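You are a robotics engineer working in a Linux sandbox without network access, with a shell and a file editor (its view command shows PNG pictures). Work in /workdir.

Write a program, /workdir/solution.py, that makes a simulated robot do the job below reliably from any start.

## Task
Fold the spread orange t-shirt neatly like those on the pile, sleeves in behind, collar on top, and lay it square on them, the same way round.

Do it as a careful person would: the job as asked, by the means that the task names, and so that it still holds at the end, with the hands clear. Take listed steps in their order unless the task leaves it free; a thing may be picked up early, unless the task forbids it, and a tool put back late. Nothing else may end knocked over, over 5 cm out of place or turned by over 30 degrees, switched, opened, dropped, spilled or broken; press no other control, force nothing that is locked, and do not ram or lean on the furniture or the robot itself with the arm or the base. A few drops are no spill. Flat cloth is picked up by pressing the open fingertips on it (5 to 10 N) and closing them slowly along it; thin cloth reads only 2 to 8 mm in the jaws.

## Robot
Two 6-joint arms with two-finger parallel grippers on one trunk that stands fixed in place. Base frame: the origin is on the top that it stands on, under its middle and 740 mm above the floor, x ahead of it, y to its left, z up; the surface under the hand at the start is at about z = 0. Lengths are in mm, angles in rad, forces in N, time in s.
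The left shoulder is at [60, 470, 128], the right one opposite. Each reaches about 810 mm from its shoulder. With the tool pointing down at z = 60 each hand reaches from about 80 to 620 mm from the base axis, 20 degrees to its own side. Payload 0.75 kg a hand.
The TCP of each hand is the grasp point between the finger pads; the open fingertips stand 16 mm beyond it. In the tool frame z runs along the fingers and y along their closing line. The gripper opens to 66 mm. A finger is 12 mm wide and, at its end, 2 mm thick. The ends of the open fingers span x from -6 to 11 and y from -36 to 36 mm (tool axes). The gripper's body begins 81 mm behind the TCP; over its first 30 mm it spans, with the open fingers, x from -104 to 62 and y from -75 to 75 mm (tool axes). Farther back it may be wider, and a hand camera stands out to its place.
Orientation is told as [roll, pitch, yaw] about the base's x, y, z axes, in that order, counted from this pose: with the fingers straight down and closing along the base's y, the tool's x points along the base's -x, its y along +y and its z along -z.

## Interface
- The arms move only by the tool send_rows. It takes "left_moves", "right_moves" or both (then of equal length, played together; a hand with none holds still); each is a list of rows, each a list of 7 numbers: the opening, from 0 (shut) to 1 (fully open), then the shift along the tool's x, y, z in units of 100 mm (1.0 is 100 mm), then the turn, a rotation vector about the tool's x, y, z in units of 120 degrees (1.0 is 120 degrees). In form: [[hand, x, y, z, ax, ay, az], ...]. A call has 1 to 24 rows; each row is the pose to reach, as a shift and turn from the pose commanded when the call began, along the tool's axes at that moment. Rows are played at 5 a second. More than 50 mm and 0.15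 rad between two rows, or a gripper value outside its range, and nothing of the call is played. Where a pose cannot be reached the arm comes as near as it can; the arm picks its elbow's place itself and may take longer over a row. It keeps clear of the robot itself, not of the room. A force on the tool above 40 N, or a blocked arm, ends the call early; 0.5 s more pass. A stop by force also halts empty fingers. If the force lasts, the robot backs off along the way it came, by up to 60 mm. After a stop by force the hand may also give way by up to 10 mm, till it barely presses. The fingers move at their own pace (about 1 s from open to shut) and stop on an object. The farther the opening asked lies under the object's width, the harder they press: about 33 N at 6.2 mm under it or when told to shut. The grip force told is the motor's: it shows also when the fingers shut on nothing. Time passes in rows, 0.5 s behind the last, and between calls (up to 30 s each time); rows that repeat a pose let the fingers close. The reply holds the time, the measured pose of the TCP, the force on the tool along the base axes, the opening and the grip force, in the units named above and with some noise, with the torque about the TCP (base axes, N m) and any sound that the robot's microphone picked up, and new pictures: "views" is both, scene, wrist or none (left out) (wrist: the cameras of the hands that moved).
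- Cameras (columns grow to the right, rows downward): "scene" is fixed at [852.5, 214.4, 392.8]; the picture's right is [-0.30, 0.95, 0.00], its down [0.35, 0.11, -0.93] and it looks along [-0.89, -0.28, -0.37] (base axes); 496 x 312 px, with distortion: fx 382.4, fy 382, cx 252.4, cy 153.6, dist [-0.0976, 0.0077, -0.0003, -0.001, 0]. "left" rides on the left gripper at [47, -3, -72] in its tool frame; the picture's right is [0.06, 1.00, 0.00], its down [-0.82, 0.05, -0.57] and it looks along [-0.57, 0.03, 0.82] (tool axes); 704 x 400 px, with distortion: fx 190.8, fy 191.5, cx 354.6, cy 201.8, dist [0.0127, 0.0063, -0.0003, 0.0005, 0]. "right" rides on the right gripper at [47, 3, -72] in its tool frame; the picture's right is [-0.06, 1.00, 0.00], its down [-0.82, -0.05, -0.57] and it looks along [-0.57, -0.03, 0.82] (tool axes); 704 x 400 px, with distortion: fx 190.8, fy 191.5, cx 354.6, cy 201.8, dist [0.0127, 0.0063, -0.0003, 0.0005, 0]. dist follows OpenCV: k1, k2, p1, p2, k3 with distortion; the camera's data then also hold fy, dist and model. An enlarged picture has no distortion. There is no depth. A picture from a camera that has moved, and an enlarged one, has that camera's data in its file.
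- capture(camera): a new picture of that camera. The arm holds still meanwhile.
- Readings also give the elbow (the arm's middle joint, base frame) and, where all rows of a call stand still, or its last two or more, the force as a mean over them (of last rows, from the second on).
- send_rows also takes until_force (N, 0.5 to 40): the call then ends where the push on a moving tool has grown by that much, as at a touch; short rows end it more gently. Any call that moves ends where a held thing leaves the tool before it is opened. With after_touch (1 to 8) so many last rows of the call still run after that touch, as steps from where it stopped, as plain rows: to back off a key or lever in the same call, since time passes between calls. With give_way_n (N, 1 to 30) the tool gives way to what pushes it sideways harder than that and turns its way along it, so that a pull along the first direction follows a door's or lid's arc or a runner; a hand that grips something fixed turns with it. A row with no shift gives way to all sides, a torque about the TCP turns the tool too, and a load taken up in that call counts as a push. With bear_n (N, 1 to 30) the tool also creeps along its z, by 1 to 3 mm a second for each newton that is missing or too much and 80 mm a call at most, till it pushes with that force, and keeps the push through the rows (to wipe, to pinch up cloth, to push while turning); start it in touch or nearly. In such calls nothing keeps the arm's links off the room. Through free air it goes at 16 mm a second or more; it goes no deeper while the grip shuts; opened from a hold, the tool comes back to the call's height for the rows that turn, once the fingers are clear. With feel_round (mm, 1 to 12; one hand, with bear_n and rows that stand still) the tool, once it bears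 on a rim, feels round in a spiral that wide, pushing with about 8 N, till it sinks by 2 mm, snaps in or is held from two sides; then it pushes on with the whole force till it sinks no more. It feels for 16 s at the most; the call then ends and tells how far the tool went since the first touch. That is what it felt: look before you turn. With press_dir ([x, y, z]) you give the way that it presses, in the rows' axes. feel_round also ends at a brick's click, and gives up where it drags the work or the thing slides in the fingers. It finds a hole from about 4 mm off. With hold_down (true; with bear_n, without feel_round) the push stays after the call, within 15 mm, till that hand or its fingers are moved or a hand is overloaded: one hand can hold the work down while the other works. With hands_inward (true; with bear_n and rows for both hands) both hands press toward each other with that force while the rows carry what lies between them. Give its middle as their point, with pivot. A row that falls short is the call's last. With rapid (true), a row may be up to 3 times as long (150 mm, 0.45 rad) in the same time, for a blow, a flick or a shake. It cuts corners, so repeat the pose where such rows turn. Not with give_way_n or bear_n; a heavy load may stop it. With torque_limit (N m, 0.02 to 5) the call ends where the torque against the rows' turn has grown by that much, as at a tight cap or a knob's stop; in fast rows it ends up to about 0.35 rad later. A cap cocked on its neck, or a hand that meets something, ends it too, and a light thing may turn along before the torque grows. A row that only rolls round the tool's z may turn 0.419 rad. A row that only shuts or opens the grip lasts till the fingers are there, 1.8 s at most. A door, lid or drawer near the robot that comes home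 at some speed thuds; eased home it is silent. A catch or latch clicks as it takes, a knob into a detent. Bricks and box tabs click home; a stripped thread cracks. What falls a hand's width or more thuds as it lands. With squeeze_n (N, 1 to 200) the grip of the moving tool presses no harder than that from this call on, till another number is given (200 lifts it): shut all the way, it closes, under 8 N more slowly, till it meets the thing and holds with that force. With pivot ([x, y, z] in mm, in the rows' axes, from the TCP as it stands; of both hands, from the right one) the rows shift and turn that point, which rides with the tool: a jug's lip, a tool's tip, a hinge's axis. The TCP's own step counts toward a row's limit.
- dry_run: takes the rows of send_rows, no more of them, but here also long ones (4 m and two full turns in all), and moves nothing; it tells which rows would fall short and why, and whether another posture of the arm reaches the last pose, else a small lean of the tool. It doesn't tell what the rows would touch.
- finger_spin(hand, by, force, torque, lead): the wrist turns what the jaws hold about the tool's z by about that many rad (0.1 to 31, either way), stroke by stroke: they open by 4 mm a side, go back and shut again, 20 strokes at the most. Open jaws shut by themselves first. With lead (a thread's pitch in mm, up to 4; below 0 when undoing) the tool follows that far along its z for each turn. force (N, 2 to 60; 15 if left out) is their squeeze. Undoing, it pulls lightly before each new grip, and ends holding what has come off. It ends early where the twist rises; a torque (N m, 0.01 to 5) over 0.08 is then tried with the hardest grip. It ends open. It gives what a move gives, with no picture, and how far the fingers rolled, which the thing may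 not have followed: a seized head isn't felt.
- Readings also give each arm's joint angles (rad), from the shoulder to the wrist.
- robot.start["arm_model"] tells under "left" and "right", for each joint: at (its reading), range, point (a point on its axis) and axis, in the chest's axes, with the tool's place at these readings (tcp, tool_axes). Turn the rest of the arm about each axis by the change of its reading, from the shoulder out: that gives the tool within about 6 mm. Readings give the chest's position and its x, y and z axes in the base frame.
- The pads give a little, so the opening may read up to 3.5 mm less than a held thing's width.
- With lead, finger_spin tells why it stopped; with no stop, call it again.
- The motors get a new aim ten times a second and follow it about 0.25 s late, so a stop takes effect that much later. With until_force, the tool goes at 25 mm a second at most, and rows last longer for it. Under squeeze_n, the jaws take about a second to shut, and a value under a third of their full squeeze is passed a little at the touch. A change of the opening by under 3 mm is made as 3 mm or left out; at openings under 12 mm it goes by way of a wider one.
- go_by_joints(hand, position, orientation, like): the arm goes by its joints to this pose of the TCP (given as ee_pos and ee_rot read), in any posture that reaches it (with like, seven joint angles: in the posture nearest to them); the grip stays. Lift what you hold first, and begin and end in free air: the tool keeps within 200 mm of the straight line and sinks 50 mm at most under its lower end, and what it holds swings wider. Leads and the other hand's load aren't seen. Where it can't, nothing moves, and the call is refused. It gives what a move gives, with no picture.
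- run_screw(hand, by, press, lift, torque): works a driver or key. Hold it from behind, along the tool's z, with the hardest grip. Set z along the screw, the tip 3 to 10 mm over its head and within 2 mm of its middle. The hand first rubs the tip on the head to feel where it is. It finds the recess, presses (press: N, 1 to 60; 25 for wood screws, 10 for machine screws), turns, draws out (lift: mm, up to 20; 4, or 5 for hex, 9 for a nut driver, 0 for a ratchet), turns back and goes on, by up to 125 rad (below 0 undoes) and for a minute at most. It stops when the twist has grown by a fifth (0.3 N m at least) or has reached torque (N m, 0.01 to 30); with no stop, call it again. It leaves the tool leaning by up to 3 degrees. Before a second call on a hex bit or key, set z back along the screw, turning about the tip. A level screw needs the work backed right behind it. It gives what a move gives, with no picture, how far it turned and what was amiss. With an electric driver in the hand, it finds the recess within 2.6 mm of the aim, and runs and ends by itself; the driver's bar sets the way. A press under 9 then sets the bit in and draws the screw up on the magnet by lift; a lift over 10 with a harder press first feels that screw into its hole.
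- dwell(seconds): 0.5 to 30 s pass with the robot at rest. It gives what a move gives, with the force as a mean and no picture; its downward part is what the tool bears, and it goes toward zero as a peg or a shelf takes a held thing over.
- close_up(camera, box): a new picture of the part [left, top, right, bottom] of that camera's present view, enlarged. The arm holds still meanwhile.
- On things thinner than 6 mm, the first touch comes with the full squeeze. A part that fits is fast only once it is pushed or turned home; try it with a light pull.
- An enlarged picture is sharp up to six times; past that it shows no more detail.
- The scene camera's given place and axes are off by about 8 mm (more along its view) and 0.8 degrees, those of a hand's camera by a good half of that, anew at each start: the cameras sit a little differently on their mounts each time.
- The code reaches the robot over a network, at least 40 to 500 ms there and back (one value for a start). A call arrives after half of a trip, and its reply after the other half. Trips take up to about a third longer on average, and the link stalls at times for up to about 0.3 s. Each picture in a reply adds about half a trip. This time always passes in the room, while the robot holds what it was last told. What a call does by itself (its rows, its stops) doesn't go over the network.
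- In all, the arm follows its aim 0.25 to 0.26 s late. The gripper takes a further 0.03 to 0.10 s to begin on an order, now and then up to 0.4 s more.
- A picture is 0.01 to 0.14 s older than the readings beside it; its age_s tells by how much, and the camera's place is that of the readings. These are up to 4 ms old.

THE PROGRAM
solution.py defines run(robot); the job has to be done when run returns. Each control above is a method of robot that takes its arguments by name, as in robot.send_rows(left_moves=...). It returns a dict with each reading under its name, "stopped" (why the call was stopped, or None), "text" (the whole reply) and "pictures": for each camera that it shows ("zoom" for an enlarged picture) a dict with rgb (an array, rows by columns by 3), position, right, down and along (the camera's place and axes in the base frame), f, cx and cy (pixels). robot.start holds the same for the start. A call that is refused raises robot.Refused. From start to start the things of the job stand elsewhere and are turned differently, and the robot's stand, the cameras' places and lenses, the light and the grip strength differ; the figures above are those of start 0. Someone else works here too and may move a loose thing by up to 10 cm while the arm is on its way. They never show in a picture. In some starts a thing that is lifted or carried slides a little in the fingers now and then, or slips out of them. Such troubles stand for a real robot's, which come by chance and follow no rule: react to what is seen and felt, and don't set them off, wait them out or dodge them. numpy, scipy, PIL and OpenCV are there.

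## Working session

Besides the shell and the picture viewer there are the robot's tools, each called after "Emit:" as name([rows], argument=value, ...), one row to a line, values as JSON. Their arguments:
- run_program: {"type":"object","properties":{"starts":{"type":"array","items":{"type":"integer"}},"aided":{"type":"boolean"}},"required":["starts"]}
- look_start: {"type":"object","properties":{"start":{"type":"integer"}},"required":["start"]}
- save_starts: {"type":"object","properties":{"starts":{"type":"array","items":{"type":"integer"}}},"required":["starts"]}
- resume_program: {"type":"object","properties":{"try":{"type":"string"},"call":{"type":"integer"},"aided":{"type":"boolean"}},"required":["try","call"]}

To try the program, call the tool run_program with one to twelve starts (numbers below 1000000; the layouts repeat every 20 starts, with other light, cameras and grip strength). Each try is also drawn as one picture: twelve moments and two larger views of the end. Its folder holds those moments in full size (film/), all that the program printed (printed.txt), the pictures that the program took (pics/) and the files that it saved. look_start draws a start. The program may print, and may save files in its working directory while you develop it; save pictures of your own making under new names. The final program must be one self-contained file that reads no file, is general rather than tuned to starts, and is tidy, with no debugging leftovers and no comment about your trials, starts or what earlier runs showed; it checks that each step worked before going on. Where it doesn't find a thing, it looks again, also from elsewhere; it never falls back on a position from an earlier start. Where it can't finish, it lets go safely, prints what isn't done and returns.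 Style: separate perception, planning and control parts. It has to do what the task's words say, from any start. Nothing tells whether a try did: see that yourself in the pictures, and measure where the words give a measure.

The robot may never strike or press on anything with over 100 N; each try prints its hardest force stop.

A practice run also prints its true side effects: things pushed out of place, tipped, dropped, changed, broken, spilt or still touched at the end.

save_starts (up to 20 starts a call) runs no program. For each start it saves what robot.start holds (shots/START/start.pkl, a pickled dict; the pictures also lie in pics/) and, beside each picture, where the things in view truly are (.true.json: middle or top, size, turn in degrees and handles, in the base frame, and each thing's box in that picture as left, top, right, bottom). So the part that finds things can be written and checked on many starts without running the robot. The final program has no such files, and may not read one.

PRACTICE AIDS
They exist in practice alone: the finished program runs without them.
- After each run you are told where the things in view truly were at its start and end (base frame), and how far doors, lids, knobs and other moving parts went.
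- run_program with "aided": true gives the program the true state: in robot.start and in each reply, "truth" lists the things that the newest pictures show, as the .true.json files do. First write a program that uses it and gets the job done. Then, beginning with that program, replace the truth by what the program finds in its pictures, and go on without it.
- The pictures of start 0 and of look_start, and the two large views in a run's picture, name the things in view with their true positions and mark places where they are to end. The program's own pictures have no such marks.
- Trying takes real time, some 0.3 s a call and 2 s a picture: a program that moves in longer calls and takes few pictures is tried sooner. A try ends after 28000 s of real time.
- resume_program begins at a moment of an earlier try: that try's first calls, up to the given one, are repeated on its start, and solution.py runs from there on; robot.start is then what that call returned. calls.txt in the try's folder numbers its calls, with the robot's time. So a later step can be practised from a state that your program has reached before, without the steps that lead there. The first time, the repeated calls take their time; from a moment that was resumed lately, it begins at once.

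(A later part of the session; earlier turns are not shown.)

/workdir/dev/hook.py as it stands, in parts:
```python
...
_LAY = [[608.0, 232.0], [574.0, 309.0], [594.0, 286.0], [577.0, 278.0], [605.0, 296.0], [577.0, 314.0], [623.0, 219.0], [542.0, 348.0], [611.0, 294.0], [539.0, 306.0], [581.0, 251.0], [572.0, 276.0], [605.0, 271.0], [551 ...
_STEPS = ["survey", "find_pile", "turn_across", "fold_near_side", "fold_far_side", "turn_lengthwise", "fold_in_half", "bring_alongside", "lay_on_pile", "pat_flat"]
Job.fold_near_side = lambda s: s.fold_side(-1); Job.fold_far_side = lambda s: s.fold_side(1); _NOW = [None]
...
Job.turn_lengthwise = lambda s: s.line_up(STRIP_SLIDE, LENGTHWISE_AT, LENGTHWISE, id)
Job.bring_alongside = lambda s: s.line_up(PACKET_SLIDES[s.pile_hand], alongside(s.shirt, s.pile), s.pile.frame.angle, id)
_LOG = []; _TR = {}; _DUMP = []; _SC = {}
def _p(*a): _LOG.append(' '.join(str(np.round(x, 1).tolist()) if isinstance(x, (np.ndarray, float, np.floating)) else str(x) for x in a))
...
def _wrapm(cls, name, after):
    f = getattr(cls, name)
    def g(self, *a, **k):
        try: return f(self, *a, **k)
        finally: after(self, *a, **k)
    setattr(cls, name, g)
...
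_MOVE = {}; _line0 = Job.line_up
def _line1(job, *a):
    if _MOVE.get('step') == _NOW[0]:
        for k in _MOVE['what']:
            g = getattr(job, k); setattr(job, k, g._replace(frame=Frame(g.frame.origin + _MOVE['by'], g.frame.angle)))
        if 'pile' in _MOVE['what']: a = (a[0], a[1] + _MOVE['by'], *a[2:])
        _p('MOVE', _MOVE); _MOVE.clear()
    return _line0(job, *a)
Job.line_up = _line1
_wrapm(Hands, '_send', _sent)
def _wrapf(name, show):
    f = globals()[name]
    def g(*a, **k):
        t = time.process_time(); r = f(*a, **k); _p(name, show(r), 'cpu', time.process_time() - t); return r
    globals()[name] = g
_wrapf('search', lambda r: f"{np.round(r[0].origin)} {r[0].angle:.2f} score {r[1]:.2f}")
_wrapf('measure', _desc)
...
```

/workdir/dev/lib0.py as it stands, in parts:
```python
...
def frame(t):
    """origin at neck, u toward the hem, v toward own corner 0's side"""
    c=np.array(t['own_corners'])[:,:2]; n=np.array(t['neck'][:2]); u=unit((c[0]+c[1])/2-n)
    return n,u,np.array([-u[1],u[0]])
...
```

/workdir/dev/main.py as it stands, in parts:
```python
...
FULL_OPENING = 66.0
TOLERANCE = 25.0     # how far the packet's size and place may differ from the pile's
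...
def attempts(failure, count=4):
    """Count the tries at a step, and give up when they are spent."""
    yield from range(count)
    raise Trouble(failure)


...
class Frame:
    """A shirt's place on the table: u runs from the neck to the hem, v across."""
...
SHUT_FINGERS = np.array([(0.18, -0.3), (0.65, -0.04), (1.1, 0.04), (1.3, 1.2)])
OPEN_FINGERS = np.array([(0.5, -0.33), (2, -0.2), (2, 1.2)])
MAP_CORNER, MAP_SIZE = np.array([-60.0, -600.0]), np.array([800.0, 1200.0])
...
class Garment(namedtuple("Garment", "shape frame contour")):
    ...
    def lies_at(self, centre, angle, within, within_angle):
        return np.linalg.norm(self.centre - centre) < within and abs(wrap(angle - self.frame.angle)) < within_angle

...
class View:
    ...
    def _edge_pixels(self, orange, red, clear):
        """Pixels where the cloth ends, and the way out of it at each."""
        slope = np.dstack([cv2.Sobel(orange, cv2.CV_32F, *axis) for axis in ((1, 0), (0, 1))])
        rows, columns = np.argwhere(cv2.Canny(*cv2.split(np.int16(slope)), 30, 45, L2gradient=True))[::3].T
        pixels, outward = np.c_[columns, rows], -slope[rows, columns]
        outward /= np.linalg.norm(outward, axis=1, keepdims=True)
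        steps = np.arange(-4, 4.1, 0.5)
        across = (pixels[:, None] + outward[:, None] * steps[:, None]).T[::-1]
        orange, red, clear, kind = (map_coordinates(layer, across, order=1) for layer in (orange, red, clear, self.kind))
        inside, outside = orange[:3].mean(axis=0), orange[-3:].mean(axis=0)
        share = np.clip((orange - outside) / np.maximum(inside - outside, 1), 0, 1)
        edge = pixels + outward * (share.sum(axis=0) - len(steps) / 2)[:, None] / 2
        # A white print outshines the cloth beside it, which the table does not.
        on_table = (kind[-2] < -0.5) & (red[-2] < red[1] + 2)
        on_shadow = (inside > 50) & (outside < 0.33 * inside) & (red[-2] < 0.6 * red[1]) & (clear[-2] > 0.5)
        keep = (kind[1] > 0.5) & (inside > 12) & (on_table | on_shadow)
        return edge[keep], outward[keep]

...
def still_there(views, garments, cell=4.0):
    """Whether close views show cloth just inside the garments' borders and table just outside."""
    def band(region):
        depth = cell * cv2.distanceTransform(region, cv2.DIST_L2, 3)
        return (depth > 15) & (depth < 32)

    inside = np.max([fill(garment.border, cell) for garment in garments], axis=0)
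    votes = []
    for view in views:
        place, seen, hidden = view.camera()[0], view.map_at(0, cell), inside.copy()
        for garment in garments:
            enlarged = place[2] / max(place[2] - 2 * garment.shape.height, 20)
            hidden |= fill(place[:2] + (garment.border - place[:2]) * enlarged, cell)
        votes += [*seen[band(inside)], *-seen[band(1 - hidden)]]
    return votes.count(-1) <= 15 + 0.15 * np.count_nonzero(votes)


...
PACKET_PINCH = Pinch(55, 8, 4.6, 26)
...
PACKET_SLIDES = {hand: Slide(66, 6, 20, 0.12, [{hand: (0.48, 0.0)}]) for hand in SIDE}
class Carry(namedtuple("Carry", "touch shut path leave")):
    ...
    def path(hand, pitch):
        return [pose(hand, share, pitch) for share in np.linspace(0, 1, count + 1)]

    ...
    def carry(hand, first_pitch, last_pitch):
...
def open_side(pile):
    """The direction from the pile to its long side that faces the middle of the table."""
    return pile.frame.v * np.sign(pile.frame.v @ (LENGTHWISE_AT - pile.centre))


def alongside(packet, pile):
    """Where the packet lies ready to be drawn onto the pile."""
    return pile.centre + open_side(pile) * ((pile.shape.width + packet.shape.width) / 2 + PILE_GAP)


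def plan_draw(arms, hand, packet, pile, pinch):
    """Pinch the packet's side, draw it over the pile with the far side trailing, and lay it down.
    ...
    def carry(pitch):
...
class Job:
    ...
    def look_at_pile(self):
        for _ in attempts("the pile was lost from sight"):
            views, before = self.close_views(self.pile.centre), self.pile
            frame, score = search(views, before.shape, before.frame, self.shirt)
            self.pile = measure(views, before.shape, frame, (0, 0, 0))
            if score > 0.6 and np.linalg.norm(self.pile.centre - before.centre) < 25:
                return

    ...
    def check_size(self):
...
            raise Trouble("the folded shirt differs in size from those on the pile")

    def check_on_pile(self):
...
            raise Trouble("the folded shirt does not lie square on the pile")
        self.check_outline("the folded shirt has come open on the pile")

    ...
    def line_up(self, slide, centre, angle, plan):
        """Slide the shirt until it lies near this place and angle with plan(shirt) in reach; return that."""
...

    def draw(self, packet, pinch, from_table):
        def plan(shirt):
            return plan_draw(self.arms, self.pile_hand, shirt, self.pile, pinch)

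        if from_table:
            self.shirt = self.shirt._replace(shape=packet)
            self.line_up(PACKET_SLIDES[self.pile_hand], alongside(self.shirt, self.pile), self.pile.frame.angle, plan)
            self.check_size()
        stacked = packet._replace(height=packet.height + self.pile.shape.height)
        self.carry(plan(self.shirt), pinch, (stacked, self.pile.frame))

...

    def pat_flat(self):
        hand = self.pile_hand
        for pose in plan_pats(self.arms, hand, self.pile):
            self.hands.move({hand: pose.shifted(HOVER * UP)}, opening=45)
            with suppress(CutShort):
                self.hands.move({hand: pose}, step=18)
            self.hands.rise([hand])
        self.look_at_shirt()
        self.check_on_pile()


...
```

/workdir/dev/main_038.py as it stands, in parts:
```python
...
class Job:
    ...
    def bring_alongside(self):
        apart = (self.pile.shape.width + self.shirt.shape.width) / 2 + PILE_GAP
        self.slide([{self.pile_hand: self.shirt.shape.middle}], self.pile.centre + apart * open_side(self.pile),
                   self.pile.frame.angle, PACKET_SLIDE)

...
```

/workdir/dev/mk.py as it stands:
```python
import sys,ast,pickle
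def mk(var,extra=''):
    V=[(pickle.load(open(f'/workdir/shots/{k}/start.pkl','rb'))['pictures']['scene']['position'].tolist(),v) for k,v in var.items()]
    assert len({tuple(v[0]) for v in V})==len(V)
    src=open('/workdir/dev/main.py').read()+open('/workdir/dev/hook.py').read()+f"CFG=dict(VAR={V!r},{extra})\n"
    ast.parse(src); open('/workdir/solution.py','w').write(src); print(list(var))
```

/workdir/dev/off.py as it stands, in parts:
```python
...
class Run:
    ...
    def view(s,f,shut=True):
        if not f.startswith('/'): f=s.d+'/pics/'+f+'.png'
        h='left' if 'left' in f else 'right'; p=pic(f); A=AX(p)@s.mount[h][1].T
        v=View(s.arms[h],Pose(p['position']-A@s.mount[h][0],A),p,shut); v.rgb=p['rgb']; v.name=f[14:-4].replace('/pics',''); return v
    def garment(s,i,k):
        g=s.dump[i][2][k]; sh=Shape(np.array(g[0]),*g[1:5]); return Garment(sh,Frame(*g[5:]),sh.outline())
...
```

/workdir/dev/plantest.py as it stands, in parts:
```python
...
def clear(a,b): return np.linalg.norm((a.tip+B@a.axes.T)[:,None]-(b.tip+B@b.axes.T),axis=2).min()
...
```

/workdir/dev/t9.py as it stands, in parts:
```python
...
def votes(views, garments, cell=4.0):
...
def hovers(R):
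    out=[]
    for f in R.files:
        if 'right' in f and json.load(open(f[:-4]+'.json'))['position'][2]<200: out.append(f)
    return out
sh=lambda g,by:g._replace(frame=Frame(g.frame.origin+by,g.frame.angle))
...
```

View /tmp/a.png

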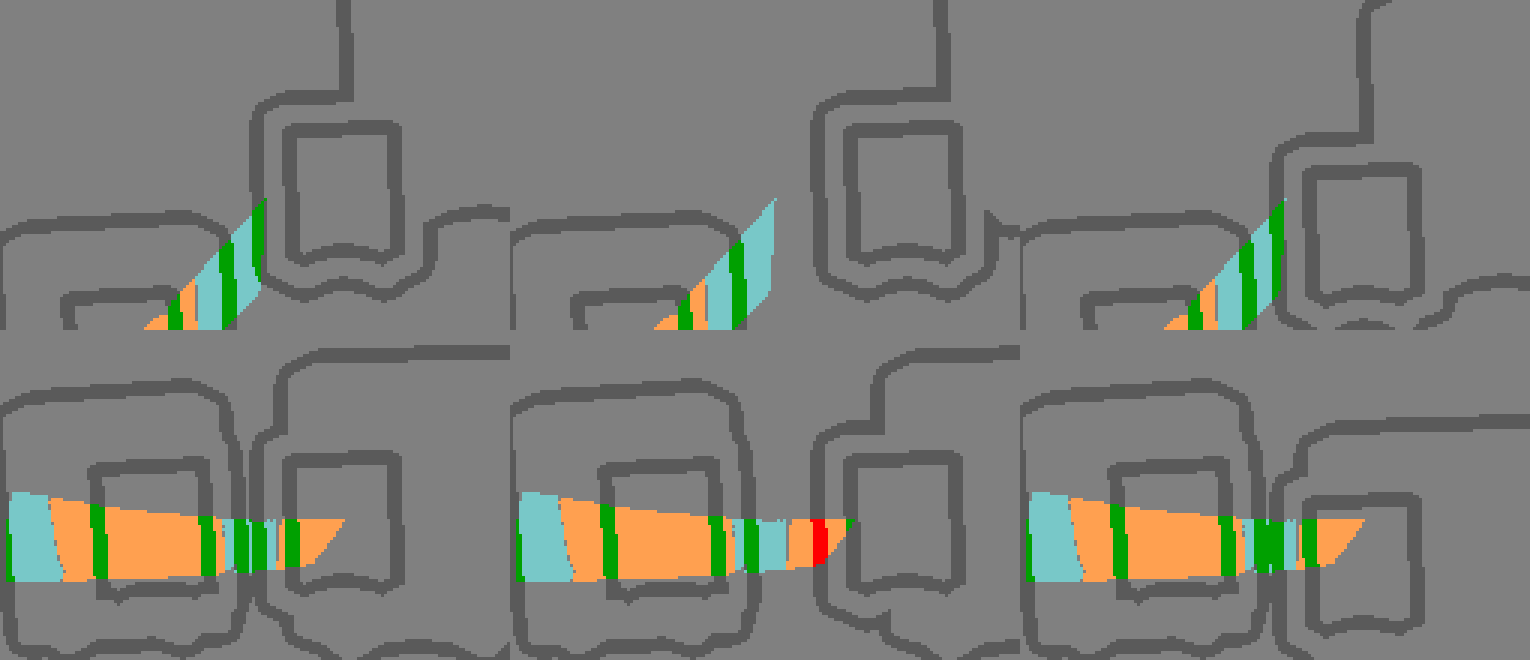

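```bash
cd /workdir/dev; cat > t10.py <<'E'
from t9 import *
import inspect
src=inspect.getsource(still_there).replace('return votes.count(-1) <= 15 + 0.15 * np.count_nonzero(votes)','return votes.count(-1), np.count_nonzero(votes)'); exec(src)
if len(sys.argv)>1: main.OPEN_FINGERS=np.array([(0.15,1.2),(0.15,-0.33),(0.5,-0.33),(2,-0.2),(2,1.2)])
res={}
for d in sorted(glob.glob('/workdir/runs/04[15]*')):
    R=Run(d[14:]); H=[f for f in hovers(R) if int(f[-13:-10])>14][:6]
    for f,i in zip(H,(1,2,3,4,5,6)): pass
    H=[f for f in hovers(R) if int(f[-13:-10])>14][:7]
    if len(H)<7: print('skip',d); continue
    for f,i in zip(H,(1,2,3,4,5,6,7)):
        vs=[R.view(x,False) for x in (f,f.replace('right','left')) if os.path.exists(x)]; s,p=R.garment(i,'shirt'),R.garment(i,'pile')
        res.setdefault(i,[]).append([*still_there(vs,(s,p)),*[still_there(vs,(sh(s,b),p))[0] for b in ((45,0),(-45,0),(0,45),(0,-45))],*[still_there(vs,(s,sh(p,b)))[0] for b in ((0,45),(0,-45))]])
for i,a in res.items():
    a=np.array(a); print(i,'wrong',np.sort(a[:,0])[-4:],'n',int(a[:,1].mean()),'moved',np.median(a[:,2:],0))
E
python3 t10.py; python3 t10.py wedge
```

```text
1 wrong [ 0  2 52 74] n 1066 moved [391.5 205.5 368.5 148.    0.    0. ]
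2 wrong [0 1 6 9] n 954 moved [104.  176.5 403.5 423.5  40.    0. ]
3 wrong [0 0 0 0] n 905 moved [157.  109.  368.5 283.  128.    0. ]
4 wrong [0 0 0 7] n 1223 moved [594.5 413.5 256.5  43.    0.    0. ]
5 wrong [0 0 0 0] n 849 moved [152. 155. 315. 341.   0.   0.]
6 wrong [0 0 0 0] n 565 moved [117.   42.  130.5 142.   71.5   0. ]
7 wrong [0 0 0 0] n 599 moved [  0.    0.  100.  110.5  86.5  80.5]
1 wrong [ 0  2 52 74] n 1068 moved [391.5 205.5 368.5 148.    0.    0. ]
2 wrong [0 1 6 9] n 1589 moved [440.5 408.5 453.5 515.   40.    0. ]
3 wrong [0 0 0 0] n 1547 moved [372.5 461.  444.5 350.  128.    0. ]
4 wrong [0 0 7 9] n 1693 moved [665.5 818.5 256.5  43.    0.    0. ]
5 wrong [0 0 0 0] n 1140 moved [231.5 418.  373.  345.5   0.    0. ]
6 wrong [ 0  0  0 13] n 755 moved [124.  113.  131.  196.5  71.5   0. ]
7 wrong [ 1  2  2 49] n 811 moved [ 32.5  47.  259.  118.5  90.5  81. ]
```

```bash
cd /workdir; python3 - <<'E'
s=open('dev/main.py').read()
def rep(a,b):
    global s
    assert s.count(a)==1,a
    s=s.replace(a,b)
rep('OPEN_FINGERS = np.array([(0.5, -0.33),','OPEN_FINGERS = np.array([(0.14, 0.8), (0.14, -0.33), (0.5, -0.33),')
rep('''    votes = []
''','''    wrong = 0
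''')
rep('''        votes += [*seen[band(inside)], *-seen[band(1 - hidden)]]
    return votes.count(-1) <= 15 + 0.15 * np.count_nonzero(votes)
''','''        wrong += np.sum(seen[band(inside)] < 0) + np.sum(seen[band(1 - hidden)] > 0)
    return wrong < 25
''')
a=s.index('    def draw(self, packet'); b=s.index('    def pat_flat(self):')
s=s[:a]+'''    def bring_alongside(self, pinch):
        for _ in attempts("the pile does not stay in its place"):
            pile = self.pile
            self.line_up(PACKET_SLIDES[self.pile_hand], alongside(self.shirt, pile), pile.frame.angle,
                         lambda shirt: plan_draw(self.arms, self.pile_hand, shirt, self.pile, pinch))
            self.look_at_pile()
            if self.pile.lies_at(pile.centre, pile.frame.angle, 15, 0.1):
                break
        self.check_size()

    def lay_on_pile(self):
        self.look_at_pile()
        packet = self.shirt.shape
        stacked = packet._replace(height=packet.height + self.pile.shape.height)
        tries = attempts("the folded shirt does not get onto the pile", 5)
        while (short := (self.shirt.centre - self.pile.centre) @ open_side(self.pile)) > TOLERANCE:
            # A shallow pinch leaves the packet smoothest, a deeper one is surer to take all layers.
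            pinch = PACKET_PINCH._replace(opening=min(PACKET_PINCH.opening + 7 * next(tries), FULL_OPENING))
            if short > 0.75 * packet.width:
                self.shirt = self.shirt._replace(shape=packet)
                self.bring_alongside(pinch)
            carries = plan_draw(self.arms, self.pile_hand, self.shirt, self.pile, pinch)
            self.carry(carries, pinch, (stacked, self.pile.frame))
        self.check_on_pile()

'''+s[b:]
open('dev/main.py','w').write(s)
h=open('dev/hook.py').read()
h=h.replace('Job.bring_alongside = lambda s: s.line_up(PACKET_SLIDES[s.pile_hand], alongside(s.shirt, s.pile), s.pile.frame.angle, id)','Job.bring_along = lambda s: None').replace('"bring_alongside"','"bring_along"')
h=h.replace("if _MOVE.get('step') == _NOW[0]:","if _MOVE.get('step') == _NOW[0] and not _MOVE.get('late'):")
h=h.replace('Job.line_up = _line1\n','''Job.line_up = _line1
def _late(job, *a):
    if _MOVE.get('late'):
        for k in _MOVE['what']:
            g = getattr(job, k); setattr(job, k, g._replace(frame=Frame(g.frame.origin + _MOVE['by'], g.frame.angle)))
        _p('MOVE', _MOVE); _MOVE.clear()
_wrapm(Job, 'bring_alongside', _late)
''')
open('dev/hook.py','w').write(h)
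E
cd dev; sed -i "s/src=inspect.*exec(src)/src=inspect.getsource(still_there).replace('return wrong < 25','return wrong, 0'); exec(src)/" t10.py; python3 t10.py;  python3 - <<'E'
from mk import mk
M=lambda step,what,by,late=0:{'_MOVE':dict(step=step,what=what,by=by,late=late)}
mk({14:M('lay_on_pile',['pile'],(0,-50),1),15:M('lay_on_pile',['shirt'],(0,45),1),17:M('lay_on_pile',['pile'],(0,-70)),18:M('lay_on_pile',['pile'],(-55,0))},'zoom=0')
E
```

```text
1 wrong [ 0  2 52 74] n 0 moved [391.5 205.5 368.5 148.    0.    0. ]
2 wrong [0 1 6 9] n 0 moved [437.5 393.  448.  509.5  40.    0. ]
3 wrong [0 0 0 0] n 0 moved [351.5 449.  439.5 348.5 128.    0. ]
4 wrong [0 0 7 7] n 0 moved [651.5 805.5 256.5  43.    0.    0. ]
5 wrong [0 0 0 0] n 0 moved [212.  418.  368.5 345.    0.    0. ]
6 wrong [ 0  0  0 13] n 0 moved [122.5 110.5 131.  192.   71.5   0. ]
7 wrong [ 1  2  2 45] n 0 moved [ 29.5  45.5 258.5 114.   90.5  81. ]
[14, 15, 17, 18]
```

Emit:
run_program(starts=[14,15,17,18], aided=true)

```text
start 14: the program ran to its end; ended at 268 s after 100 calls; force stops 0; side effects: none; picture: runs/052_start14/film.png
truly, at the start (base frame, mm): orange t-shirt middle [367.0, 160.0, 2.0], its own corners (two of the hem, then the upper outer ends) [[615.0, 300.0, 2.0], [579.0, -31.0, 2.0], [225.0, -79.0, 3.0], [281.0, 423.0, 3.0]], the middle of its top edge [165.0, 182.0, 2.0], 100% lying open; folded orange t-shirt middle [437.0, -297.0, 31.0], turned 91.0 degrees; folded orange t-shirt middle [439.0, -300.0, 10.0], turned 89.0 degrees
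truly, at the end (base frame, mm): orange t-shirt middle [449.0, -296.0, 53.0], its own corners (two of the hem, then the upper outer ends) [[343.0, -344.0, 52.0], [332.0, -256.0, 53.0], [446.0, -341.0, 55.0], [451.0, -292.0, 47.0]], the middle of its top edge [355.0, -310.0, 62.0], 27% lying open; folded orange t-shirt middle [437.0, -297.0, 31.0], turned 91.0 degrees; folded orange t-shirt middle [439.0, -300.0, 10.0], turned 89.0 degrees

start 15: the program ran to its end; ended at 280 s after 95 calls; force stops 0; side effects: none; picture: runs/052_start15/film.png
truly, at the start (base frame, mm): orange t-shirt middle [353.0, 155.0, 2.0], its own corners (two of the hem, then the upper outer ends) [[564.0, 347.0, 2.0], [602.0, 17.0, 2.0], [268.0, -109.0, 3.0], [210.0, 393.0, 3.0]], the middle of its top edge [151.0, 132.0, 2.0], 100% lying open; folded orange t-shirt middle [437.0, -297.0, 31.0], turned 91.0 degrees; folded orange t-shirt middle [439.0, -300.0, 10.0], turned 89.0 degrees
truly, at the end (base frame, mm): orange t-shirt middle [449.0, -296.0, 53.0], its own corners (two of the hem, then the upper outer ends) [[342.0, -331.0, 51.0], [347.0, -270.0, 59.0], [434.0, -320.0, 51.0], [454.0, -282.0, 46.0]], the middle of its top edge [346.0, -301.0, 57.0], 27% lying open; folded orange t-shirt middle [437.0, -297.0, 31.0], turned 91.0 degrees; folded orange t-shirt middle [439.0, -300.0, 10.0], turned 89.0 degrees

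start 17: the program ran to its end; ended at 161 s after 54 calls; force stops 0; side effects: none; picture: runs/052_start17/film.png
truly, at the start (base frame, mm): orange t-shirt middle [362.0, 118.0, 2.0], its own corners (two of the hem, then the upper outer ends) [[609.0, 259.0, 2.0], [575.0, -72.0, 2.0], [222.0, -122.0, 3.0], [274.0, 380.0, 3.0]], the middle of its top edge [160.0, 138.0, 2.0], 100% lying open; folded orange t-shirt middle [437.0, -297.0, 31.0], turned 91.0 degrees; folded orange t-shirt middle [439.0, -300.0, 10.0], turned 89.0 degrees
truly, at the end (base frame, mm): orange t-shirt middle [443.0, -115.0, 12.0], its own corners (two of the hem, then the upper outer ends) [[339.0, -149.0, 15.0], [337.0, -81.0, 10.0], [432.0, -151.0, 17.0], [444.0, -136.0, 5.0]], the middle of its top edge [339.0, -111.0, 9.0], 26% lying open; folded orange t-shirt middle [437.0, -297.0, 31.0], turned 91.0 degrees; folded orange t-shirt middle [439.0, -300.0, 10.0], turned 89.0 degrees
ne("the shirt has rucked up")
    ~~~~~~~~~~~~~~~~~~^^^^^^^^^^^^^^^^^^^^^^^^^^^
  File "solution.py", line 875, in check_outline
    raise Trouble(failure)
<run_path>.Trouble: the shirt has rucked up

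start 18: the program ran to its end; ended at 264 s after 91 calls; force stops 0; side effects: none; picture: runs/052_start18/film.png
truly, at the start (base frame, mm): orange t-shirt middle [374.0, 144.0, 2.0], its own corners (two of the hem, then the upper outer ends) [[609.0, 306.0, 2.0], [602.0, -27.0, 2.0], [254.0, -106.0, 3.0], [264.0, 399.0, 3.0]], the middle of its top edge [171.0, 148.0, 2.0], 100% lying open; folded orange t-shirt middle [437.0, -297.0, 31.0], turned 91.0 degrees; folded orange t-shirt middle [439.0, -300.0, 10.0], turned 89.0 degrees
truly, at the end (base frame, mm): orange t-shirt middle [441.0, -292.0, 53.0], its own corners (two of the hem, then the upper outer ends) [[337.0, -322.0, 55.0], [334.0, -252.0, 59.0], [427.0, -322.0, 59.0], [466.0, -305.0, 46.0]], the middle of its top edge [341.0, -302.0, 54.0], 26% lying open; folded orange t-shirt middle [437.0, -298.0, 31.0], turned 91.0 degrees; folded orange t-shirt middle [439.0, -300.0, 10.0], turned 89.0 degrees
```

```bash
cd /workdir; sed -n '/^class Job/,$p' dev/main.py; awk 'length>120{print FILENAME": "FNR": "length}' dev/main.py; python3 - <<'E'
import ast,re
s=open('/workdir/dev/main.py').read(); t=ast.parse(s)
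names=[n.name for n in ast.walk(t) if isinstance(n,(ast.FunctionDef,ast.ClassDef))]+[x.id for n in t.body if isinstance(n,ast.Assign) for x in ast.walk(n.targets[0]) if isinstance(x,ast.Name)]
print('unused:',[n for n in set(names) if len(re.findall(r'\b'+n+r'\b',s))<2])
print(re.findall(r'.*(?:truth|open\(|start \d|trial|earlier).*',s))
E
```

```text
class Job:
    """The steps of the job, each of them checked by a new look."""

    def __init__(self, robot):
        self.hands = Hands(robot)
        self.arms = self.hands.arms
        self.shirt = self.pile = None

    @property
    def pile_hand(self):
        return "left" if self.pile.centre[1] > 0 else "right"

    def on_cloth(self, pose):
        """The pose raised by the shirt's thickness under a fingertip."""
        return pose.shifted(min(0.3 * self.shirt.shape.height, 5.0) * UP)

    # ---- looking

    def survey(self):
        """Find the spread shirt and use it to calibrate the arms and their cameras."""
        guess = spread_shape(HALF_SHIRT)
        for target in ([350, 60], [330, 150], [330, -60]):
            views = self.hands.look(overview(self.arms, np.array(target, float)))
            frame, score = search(views, guess)
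            if score < 0.3:
                continue
            for poses in survey_poses(self.arms, frame.world(guess.middle)):
                views += self.hands.look(poses)
            frame, _ = search(views, guess)
            shape, frame, agreement = calibrate(views, list(self.arms.values()), frame)
            if np.sort(agreement)[1] > 0.6:
                self.shirt = Garment(shape, frame, contour_of(views, shape, frame))
                return
        raise Trouble("the spread shirt was not found")

    def find_pile(self):
        half, _, width, length, _ = self.shirt.shape
        guess = Shape(half, (-1, 1), 0.55 * width, length / 2, 35.0)
        views = []
        for x, y in ((430, 320), (250, 250), (450, 430)):
            views += self.hands.look({hand: view_pose(self.arms[hand], (x, y * side), 0.0, 450, 0.2)
                                      for hand, side in SIDE.items()})
            frame, score = search(views, guess, other=self.shirt)
            if score > 0.6:
                self.pile = Garment(guess, frame, guess.outline())
                self.pile = measure_either_way(views + self.close_views(self.pile.centre), guess, frame, (20, 5, 1.5))
                return
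        raise Trouble("the pile was not found")

    def close_views(self, target):
        return [self.hands.look(poses)[0] for poses in pile_poses(self.arms, self.pile_hand, target)]

    def look_at_pile(self):
        for _ in attempts("the pile was lost from sight"):
            views, before = self.close_views(self.pile.centre), self.pile
            frame, score = search(views, before.shape, before.frame, self.shirt)
            self.pile = measure(views, before.shape, frame, (0, 0, 0))
            if score > 0.6 and np.linalg.norm(self.pile.centre - before.centre) < 25:
                return

    def look_at_shirt(self, *expected):
        """Measure the shirt anew, as that pair of shape and frame which fits it best."""
        expected = expected or [self.shirt[:2]]
        shape, frame = expected[0]
        for attempt in attempts("the shirt was lost from sight"):
            aim = frame.world(shape.middle)
            if shape.is_packet:
                views = self.close_views(aim + [10 * attempt, 0])
            else:
                views = self.hands.look(overview(self.arms, aim, 0.15 * attempt))
            shape, frame, score = max(((shape, *search(views, shape, frame, self.pile)) for shape, frame in expected),
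                                      key=lambda found: found[2])
            if score > 0.3 and np.linalg.norm(frame.world(shape.middle) - aim) < 50:
                seen = measure(views, shape, frame, (15, 15, 0) if shape.folded else (0, 0, 0))
                self.shirt = tell_from_pile(seen, shape, self.pile) if shape.is_packet else seen
                return

    def check_outline(self, failure):
        if self.shirt.misfit() > 45:
            raise Trouble(failure)

    def check_size(self):
        if np.abs(self.shirt.shape.size - self.pile.shape.size).max() > TOLERANCE + SIZE_ERROR:
            raise Trouble("the folded shirt differs in size from those on the pile")

    def check_on_pile(self):
        if not self.shirt.lies_at(self.pile.centre, self.pile.frame.angle, TOLERANCE, 0.17):
            raise Trouble("the folded shirt does not lie square on the pile")
        self.check_outline("the folded shirt has come open on the pile")

    # ---- handling

    def come_down(self, poses, opening):
        """Set the open fingertips on the shirt, unless something has been moved meanwhile."""
        above = {hand: pose.shifted(HOVER * UP) for hand, pose in poses.items()}
        before = self.shirt, self.pile
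        if not still_there(self.hands.look(above, opening), before):
            self.look_at_shirt()
            self.look_at_pile()
            if not all(now.lies_at(was.centre, was.frame.angle, 8, 0.05)
                       for now, was in zip((self.shirt, self.pile), before)):
                return False
            self.hands.move(above, opening)
        self.hands.move({hand: self.on_cloth(pose) for hand, pose in poses.items()}, step=18)
        return True

    def slide(self, slide, centre, angle):
        """Press on the shirt, slide it toward this place and angle, and see where it got to."""
        paths, frame = plan_slide(self.arms, self.shirt, slide, centre, angle)
        if self.come_down({hand: path[0] for hand, path in paths.items()}, slide.opening):
            with suppress(CutShort):
                self.hands.follow({hand: [self.on_cloth(pose) for pose in path[:1] * 3 + path]
                                   for hand, path in paths.items()}, press=slide.force)
            self.hands.rise(paths)
        self.look_at_shirt((self.shirt.shape, frame), (self.shirt.shape, self.shirt.frame))

    def line_up(self, slide, centre, angle, plan):
        """Slide the shirt until it lies near this place and angle with plan(shirt) in reach; return that."""
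        for _ in attempts("the shirt does not slide into place", 5):
            if self.shirt.lies_at(centre, angle, slide.within, slide.within_angle):
                with suppress(OutOfReach):
                    return plan(self.shirt)
            self.slide(slide, centre, angle)
            self.check_outline("the shirt has rucked up")

    def pinch(self, carries, pinch):
        """Press on the cloth and shut the fingers along it; tell whether every hand has it."""
        if not self.come_down({hand: carry.touch for hand, carry in carries.items()}, pinch.opening):
            return False
        shares = np.r_[np.zeros(5), np.linspace(0, 1, 7), 1]
        self.hands.follow({hand: [self.on_cloth(carry.touch.toward(carry.shut, share)) for share in shares]
                           for hand, carry in carries.items()}, pinch.opening * (1 - shares), press=pinch.force)
        if all(self.hands.gap(hand) > pinch.least_gap for hand in carries):
            return True
        self.hands.let_go()
        return False

    def advance(self, paths, end, enough):
        """Go on along the paths, once more after a stop; tell whether enough hands brought the cloth."""
        for _ in range(2):
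            try:
                self.hands.follow({hand: path[self.hands.place_on(paths):end] for hand, path in paths.items()})
                return enough(map(self.hands.holds, paths))
            except CutShort:
                if not enough(map(self.hands.holds, paths)):
                    break
        return False

    def lay_down(self, carries, pinch):
        """Take the pinched cloth to the end of its path and let go; tell whether it got there.

        A corner that slips falls back before the top of the arc and forward after it,
        and the other hand goes the same way.
        """
        paths = {hand: carry.path for hand, carry in carries.items()}
        lifted, top = 5, 8
        if self.advance(paths, lifted, all) and self.advance(paths, top, all) and self.advance(paths, None, any):
            self.hands.follow({hand: carry.path[-1:] * 5 + carry.leave for hand, carry in carries.items()},
                              repeat(pinch.release))
            return True
        if any(map(self.hands.holds, paths)):
            self.hands.follow({hand: carry.path[self.hands.place_on(paths)::-1] + [carry.touch.shifted(10 * UP)]
                               for hand, carry in carries.items()})
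        self.hands.let_go()
        return False

    def carry(self, carries, pinch, outcome):
        """Pick the cloth up, lay it down, and look whether it has taken this shape and frame."""
        if carries and self.pinch(carries, pinch) and self.lay_down(carries, pinch):
            self.look_at_shirt(outcome, self.shirt[:2])
        else:
            self.look_at_shirt(self.shirt[:2], outcome)

    # ---- steps

    def fold_side(self, side):
        width = self.pile.shape.width
        folded = self.shirt.shape.side_in(side, width)
        for _ in attempts("a side does not stay folded in"):
            carries = self.line_up(SPREAD_SLIDE, across_place(self.shirt, self.pile), ACROSS,
                                   lambda shirt: plan_side_fold(self.arms, shirt, side, width))
            self.carry(carries, SIDE_FOLD.pinch, (folded, self.shirt.frame))
            if side in self.shirt.shape.folded and not side_grips(self.shirt, side, width):
                break
        self.check_outline("a side is folded askew")

    def fold_sides(self):
        for side in (-1, 1):
            self.fold_side(side)

    def fold_in_half(self):
        for _ in attempts("the shirt does not stay folded in half"):
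            carries = self.line_up(STRIP_SLIDE, LENGTHWISE_AT, LENGTHWISE,
                                   lambda shirt: plan_half_fold(self.arms, shirt, self.pile))
            strip, frame, _ = self.shirt
            turned = Frame(frame.world((strip.top + strip.length, 0)), frame.angle + np.pi)
            self.carry(carries, HALF_FOLD.pinch, (strip.halved(), turned))
            if self.shirt.shape.is_packet:
                break
        self.check_outline("the halves lie askew")
        self.check_size()

    def bring_alongside(self, pinch):
        for _ in attempts("the pile does not stay in its place"):
            pile = self.pile
            self.line_up(PACKET_SLIDES[self.pile_hand], alongside(self.shirt, pile), pile.frame.angle,
                         lambda shirt: plan_draw(self.arms, self.pile_hand, shirt, self.pile, pinch))
            self.look_at_pile()
            if self.pile.lies_at(pile.centre, pile.frame.angle, 15, 0.1):
                break
        self.check_size()

    def lay_on_pile(self):
        self.look_at_pile()
        packet = self.shirt.shape
        stacked = packet._replace(height=packet.height + self.pile.shape.height)
        tries = attempts("the folded shirt does not get onto the pile", 5)
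        while (short := (self.shirt.centre - self.pile.centre) @ open_side(self.pile)) > TOLERANCE:
            # A shallow pinch leaves the packet smoothest, a deeper one is surer to take all layers.
            pinch = PACKET_PINCH._replace(opening=min(PACKET_PINCH.opening + 7 * next(tries), FULL_OPENING))
            if short > 0.75 * packet.width:
                self.shirt = self.shirt._replace(shape=packet)
                self.bring_alongside(pinch)
            carries = plan_draw(self.arms, self.pile_hand, self.shirt, self.pile, pinch)
            self.carry(carries, pinch, (stacked, self.pile.frame))
        self.check_on_pile()

    def pat_flat(self):
        hand = self.pile_hand
        for pose in plan_pats(self.arms, hand, self.pile):
            self.hands.move({hand: pose.shifted(HOVER * UP)}, opening=45)
            with suppress(CutShort):
                self.hands.move({hand: pose}, step=18)
            self.hands.rise([hand])
        self.look_at_shirt()
        self.check_on_pile()


STEPS = [(Job.survey, "finding the shirt"),
         (Job.find_pile, "finding the pile"),
         (Job.fold_sides, "folding the sides and sleeves in"),
         (Job.fold_in_half, "folding the collar half on top"),
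         (Job.lay_on_pile, "laying it square on the pile"),
         (Job.pat_flat, "patting it flat")]


def run(robot):
    job = Job(robot)
    for done, (step, _) in enumerate(STEPS):
        try:
            step(job)
        except (Trouble, robot.Refused) as trouble:
            with suppress(Trouble, robot.Refused):
                job.hands.let_go()
            print(f"Stopped: {trouble}. Not done: {', '.join(name for _, name in STEPS[done:])}.")
            return
    print("The shirt lies folded on the pile.")
dev/main.py: 254: 121
unused: ['run']
[]
```

```bash
cd /workdir; python3 - <<'E'
s=open('dev/main.py').read()
a="        orange, red, clear, kind = (map_coordinates(layer, across, order=1) for layer in (orange, red, clear, self.kind))\n"
assert a in s
s=s.replace(a,"        orange, red, clear, kind = (map_coordinates(layer, across, order=1)\n                                    for layer in (orange, red, clear, self.kind))\n")
open('dev/main.py','w').write(s)
E
cp dev/main.py solution.py; cp dev/main.py dev/main_053.py; python3 -c "import solution"
```

```text
(no output)
```

Emit:
run_program(starts=[312,313,314,315,316,317,318,319,320,326,324,327])

```text
start 312: the program ran to its end; ended at 236 s after 85 calls; force stops 0; side effects: none; picture: runs/053_start312/film.png
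truly, at the start (base frame, mm): orange t-shirt middle [365.0, 117.0, 2.0], its own corners (two of the hem, then the upper outer ends) [[605.0, 271.0, 2.0], [587.0, -61.0, 2.0], [237.0, -129.0, 3.0], [263.0, 375.0, 3.0]], the middle of its top edge [162.0, 128.0, 2.0], 100% lying open; folded orange t-shirt middle [437.0, -297.0, 31.0], turned 91.0 degrees; folded orange t-shirt middle [439.0, -300.0, 10.0], turned 89.0 degrees
truly, at the end (base frame, mm): orange t-shirt middle [448.0, -298.0, 53.0], its own corners (two of the hem, then the upper outer ends) [[352.0, -340.0, 43.0], [338.0, -255.0, 55.0], [430.0, -330.0, 56.0], [462.0, -299.0, 47.0]], the middle of its top edge [347.0, -303.0, 53.0], 27% lying open; folded orange t-shirt middle [437.0, -298.0, 31.0], turned 91.0 degrees; folded orange t-shirt middle [439.0, -300.0, 10.0], turned 89.0 degrees
The shirt lies folded on the pile.

start 313: the program ran to its end; ended at 210 s after 86 calls; force stops 0; side effects: none; picture: runs/053_start313/film.png
truly, at the start (base frame, mm): orange t-shirt middle [332.0, 110.0, 2.0], its own corners (two of the hem, then the upper outer ends) [[551.0, 292.0, 2.0], [575.0, -40.0, 2.0], [235.0, -150.0, 3.0], [199.0, 353.0, 3.0]], the middle of its top edge [130.0, 95.0, 2.0], 100% lying open; folded orange t-shirt middle [437.0, -297.0, 31.0], turned 91.0 degrees; folded orange t-shirt middle [439.0, -300.0, 10.0], turned 89.0 degrees
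truly, at the end (base frame, mm): orange t-shirt middle [447.0, -298.0, 54.0], its own corners (two of the hem, then the upper outer ends) [[349.0, -341.0, 46.0], [335.0, -263.0, 53.0], [432.0, -318.0, 51.0], [452.0, -277.0, 46.0]], the middle of its top edge [346.0, -304.0, 52.0], 26% lying open; folded orange t-shirt middle [437.0, -299.0, 31.0], turned 91.0 degrees; folded orange t-shirt middle [439.0, -300.0, 10.0], turned 89.0 degrees
The shirt lies folded on the pile.

start 314: the program ran to its end; ended at 220 s after 85 calls; force stops 0; side effects: none; picture: runs/053_start314/film.png
truly, at the start (base frame, mm): orange t-shirt middle [367.0, 160.0, 2.0], its own corners (two of the hem, then the upper outer ends) [[615.0, 300.0, 2.0], [579.0, -31.0, 2.0], [225.0, -79.0, 3.0], [281.0, 423.0, 3.0]], the middle of its top edge [165.0, 182.0, 2.0], 100% lying open; folded orange t-shirt middle [437.0, -297.0, 31.0], turned 91.0 degrees; folded orange t-shirt middle [439.0, -300.0, 10.0], turned 89.0 degrees
truly, at the end (base frame, mm): orange t-shirt middle [448.0, -300.0, 52.0], its own corners (two of the hem, then the upper outer ends) [[347.0, -341.0, 50.0], [339.0, -260.0, 52.0], [428.0, -339.0, 56.0], [444.0, -269.0, 46.0]], the middle of its top edge [346.0, -307.0, 54.0], 28% lying open; folded orange t-shirt middle [437.0, -298.0, 31.0], turned 91.0 degrees; folded orange t-shirt middle [439.0, -300.0, 10.0], turned 89.0 degrees
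The shirt lies folded on the pile.

start 315: the program ran to its end; ended at 223 s after 90 calls; force stops 0; side effects: none; picture: runs/053_start315/film.png
truly, at the start (base frame, mm): orange t-shirt middle [353.0, 155.0, 2.0], its own corners (two of the hem, then the upper outer ends) [[564.0, 347.0, 2.0], [602.0, 17.0, 2.0], [268.0, -109.0, 3.0], [210.0, 393.0, 3.0]], the middle of its top edge [151.0, 132.0, 2.0], 100% lying open; folded orange t-shirt middle [437.0, -297.0, 31.0], turned 91.0 degrees; folded orange t-shirt middle [439.0, -300.0, 10.0], turned 89.0 degrees
truly, at the end (base frame, mm): orange t-shirt middle [453.0, -303.0, 53.0], its own corners (two of the hem, then the upper outer ends) [[358.0, -339.0, 45.0], [347.0, -271.0, 53.0], [440.0, -335.0, 52.0], [435.0, -259.0, 51.0]], the middle of its top edge [351.0, -303.0, 54.0], 26% lying open; folded orange t-shirt middle [437.0, -299.0, 31.0], turned 91.0 degrees; folded orange t-shirt middle [439.0, -300.0, 10.0], turned 89.0 degrees
The shirt lies folded on the pile.

start 316: the program ran to its end; ended at 223 s after 89 calls; force stops 0; side effects: none; picture: runs/053_start316/film.png
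truly, at the start (base frame, mm): orange t-shirt middle [352.0, 106.0, 2.0], its own corners (two of the hem, then the upper outer ends) [[584.0, 272.0, 2.0], [583.0, -61.0, 2.0], [237.0, -146.0, 3.0], [237.0, 359.0, 3.0]], the middle of its top edge [149.0, 106.0, 2.0], 100% lying open; folded orange t-shirt middle [437.0, -297.0, 31.0], turned 91.0 degrees; folded orange t-shirt middle [439.0, -300.0, 10.0], turned 89.0 degrees
truly, at the end (base frame, mm): orange t-shirt middle [446.0, -300.0, 53.0], its own corners (two of the hem, then the upper outer ends) [[344.0, -338.0, 46.0], [350.0, -275.0, 53.0], [425.0, -324.0, 54.0], [465.0, -317.0, 47.0]], the middle of its top edge [343.0, -308.0, 54.0], 26% lying open; folded orange t-shirt middle [437.0, -298.0, 31.0], turned 91.0 degrees; folded orange t-shirt middle [439.0, -300.0, 10.0], turned 89.0 degrees
The shirt lies folded on the pile.

start 317: the program ran to its end; ended at 223 s after 90 calls; force stops 0; side effects: none; picture: runs/053_start317/film.png
truly, at the start (base frame, mm): orange t-shirt middle [362.0, 118.0, 2.0], its own corners (two of the hem, then the upper outer ends) [[609.0, 259.0, 2.0], [575.0, -72.0, 2.0], [222.0, -122.0, 3.0], [274.0, 380.0, 3.0]], the middle of its top edge [160.0, 138.0, 2.0], 100% lying open; folded orange t-shirt middle [437.0, -297.0, 31.0], turned 91.0 degrees; folded orange t-shirt middle [439.0, -300.0, 10.0], turned 89.0 degrees
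truly, at the end (base frame, mm): orange t-shirt middle [447.0, -300.0, 53.0], its own corners (two of the hem, then the upper outer ends) [[348.0, -340.0, 47.0], [338.0, -258.0, 52.0], [430.0, -339.0, 58.0], [426.0, -252.0, 52.0]], the middle of its top edge [346.0, -302.0, 51.0], 27% lying open; folded orange t-shirt middle [437.0, -298.0, 31.0], turned 91.0 degrees
The shirt lies folded on the pile.

start 318: the program ran to its end; ended at 219 s after 85 calls; force stops 0; side effects: none; picture: runs/053_start318/film.png
truly, at the start (base frame, mm): orange t-shirt middle [374.0, 144.0, 2.0], its own corners (two of the hem, then the upper outer ends) [[609.0, 306.0, 2.0], [602.0, -27.0, 2.0], [254.0, -106.0, 3.0], [264.0, 399.0, 3.0]], the middle of its top edge [171.0, 148.0, 2.0], 100% lying open; folded orange t-shirt middle [437.0, -297.0, 31.0], turned 91.0 degrees; folded orange t-shirt middle [439.0, -300.0, 10.0], turned 89.0 degrees
truly, at the end (base frame, mm): orange t-shirt middle [443.0, -299.0, 53.0], its own corners (two of the hem, then the upper outer ends) [[347.0, -341.0, 48.0], [350.0, -287.0, 56.0], [422.0, -314.0, 51.0], [419.0, -251.0, 55.0]], the middle of its top edge [338.0, -312.0, 47.0], 26% lying open; folded orange t-shirt middle [437.0, -297.0, 31.0], turned 91.0 degrees; folded orange t-shirt middle [439.0, -300.0, 10.0], turned 89.0 degrees
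The shirt lies folded on the pile.

start 319: the program ran to its end; ended at 232 s after 86 calls; force stops 0; side effects: none; picture: runs/053_start319/film.png
truly, at the start (base frame, mm): orange t-shirt middle [363.0, 143.0, 2.0], its own corners (two of the hem, then the upper outer ends) [[578.0, 331.0, 2.0], [609.0, -1.0, 2.0], [272.0, -118.0, 3.0], [225.0, 384.0, 3.0]], the middle of its top edge [161.0, 125.0, 2.0], 100% lying open; folded orange t-shirt middle [437.0, -297.0, 31.0], turned 91.0 degrees; folded orange t-shirt middle [439.0, -300.0, 10.0], turned 89.0 degrees
truly, at the end (base frame, mm): orange t-shirt middle [447.0, -301.0, 54.0], its own corners (two of the hem, then the upper outer ends) [[347.0, -350.0, 50.0], [342.0, -267.0, 52.0], [421.0, -315.0, 55.0], [477.0, -319.0, 53.0]], the middle of its top edge [343.0, -313.0, 53.0], 27% lying open; folded orange t-shirt middle [437.0, -299.0, 31.0], turned 91.0 degrees; folded orange t-shirt middle [439.0, -300.0, 10.0], turned 89.0 degrees
The shirt lies folded on the pile.

start 320: the program ran to its end; ended at 209 s after 85 calls; force stops 0; side effects: none; picture: runs/053_start320/film.png
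truly, at the start (base frame, mm): orange t-shirt middle [374.0, 69.0, 2.0], its own corners (two of the hem, then the upper outer ends) [[608.0, 232.0, 2.0], [603.0, -101.0, 2.0], [255.0, -181.0, 3.0], [263.0, 323.0, 3.0]], the middle of its top edge [171.0, 72.0, 2.0], 100% lying open; folded orange t-shirt middle [437.0, -347.0, 31.0], turned 91.0 degrees; folded orange t-shirt middle [439.0, -350.0, 10.0], turned 89.0 degrees
truly, at the end (base frame, mm): orange t-shirt middle [451.0, -349.0, 53.0], its own corners (two of the hem, then the upper outer ends) [[349.0, -388.0, 54.0], [343.0, -305.0, 52.0], [435.0, -375.0, 52.0], [452.0, -348.0, 46.0]], the middle of its top edge [353.0, -351.0, 58.0], 27% lying open; folded orange t-shirt middle [437.0, -347.0, 31.0], turned 91.0 degrees; folded orange t-shirt middle [439.0, -350.0, 10.0], turned 89.0 degrees
The shirt lies folded on the pile.

start 326: the program ran to its end; ended at 258 s after 90 calls; force stops 0; side effects: none; picture: runs/053_start326/film.png
truly, at the start (base frame, mm): orange t-shirt middle [390.0, 55.0, 2.0], its own corners (two of the hem, then the upper outer ends) [[623.0, 219.0, 2.0], [619.0, -114.0, 2.0], [272.0, -196.0, 3.0], [278.0, 309.0, 3.0]], the middle of its top edge [187.0, 58.0, 2.0], 100% lying open; folded orange t-shirt middle [437.0, -347.0, 31.0], turned 91.0 degrees; folded orange t-shirt middle [439.0, -350.0, 10.0], turned 89.0 degrees
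truly, at the end (base frame, mm): orange t-shirt middle [447.0, -343.0, 53.0], its own corners (two of the hem, then the upper outer ends) [[348.0, -389.0, 46.0], [333.0, -311.0, 53.0], [432.0, -361.0, 51.0], [453.0, -338.0, 46.0]], the middle of its top edge [350.0, -352.0, 58.0], 27% lying open; folded orange t-shirt middle [437.0, -347.0, 31.0], turned 91.0 degrees; folded orange t-shirt middle [439.0, -350.0, 10.0], turned 89.0 degrees
The shirt lies folded on the pile.

start 324: the program ran to its end; ended at 321 s after 102 calls; force stops 0; side effects: none; picture: runs/053_start324/film.png
truly, at the start (base frame, mm): orange t-shirt middle [351.0, 167.0, 2.0], its own corners (two of the hem, then the upper outer ends) [[605.0, 296.0, 2.0], [554.0, -33.0, 2.0], [198.0, -65.0, 3.0], [277.0, 434.0, 3.0]], the middle of its top edge [151.0, 198.0, 2.0], 100% lying open; folded orange t-shirt middle [437.0, -297.0, 31.0], turned 91.0 degrees; folded orange t-shirt middle [439.0, -300.0, 10.0], turned 89.0 degrees
truly, at the end (base frame, mm): orange t-shirt middle [444.0, -300.0, 53.0], its own corners (two of the hem, then the upper outer ends) [[346.0, -331.0, 53.0], [343.0, -257.0, 51.0], [426.0, -328.0, 56.0], [460.0, -318.0, 46.0]], the middle of its top edge [339.0, -300.0, 54.0], 27% lying open; folded orange t-shirt middle [437.0, -300.0, 31.0], turned 91.0 degrees; folded orange t-shirt middle [439.0, -300.0, 10.0], turned 89.0 degrees
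The shirt lies folded on the pile.

start 327: the program ran to its end; ended at 218 s after 86 calls; force stops 0; side effects: none; picture: runs/053_start327/film.png
truly, at the start (base frame, mm): orange t-shirt middle [333.0, 154.0, 2.0], its own corners (two of the hem, then the upper outer ends) [[542.0, 348.0, 2.0], [583.0, 17.0, 2.0], [250.0, -110.0, 3.0], [188.0, 391.0, 3.0]], the middle of its top edge [132.0, 130.0, 2.0], 100% lying open; folded orange t-shirt middle [437.0, -297.0, 31.0], turned 91.0 degrees; folded orange t-shirt middle [439.0, -300.0, 10.0], turned 89.0 degrees
truly, at the end (base frame, mm): orange t-shirt middle [445.0, -300.0, 53.0], its own corners (two of the hem, then the upper outer ends) [[340.0, -334.0, 59.0], [335.0, -255.0, 52.0], [431.0, -330.0, 53.0], [446.0, -300.0, 46.0]], the middle of its top edge [343.0, -303.0, 58.0], 27% lying open; folded orange t-shirt middle [437.0, -298.0, 31.0], turned 91.0 degrees; folded orange t-shirt middle [439.0, -300.0, 10.0], turned 89.0 degrees
The shirt lies folded on the pile.
```

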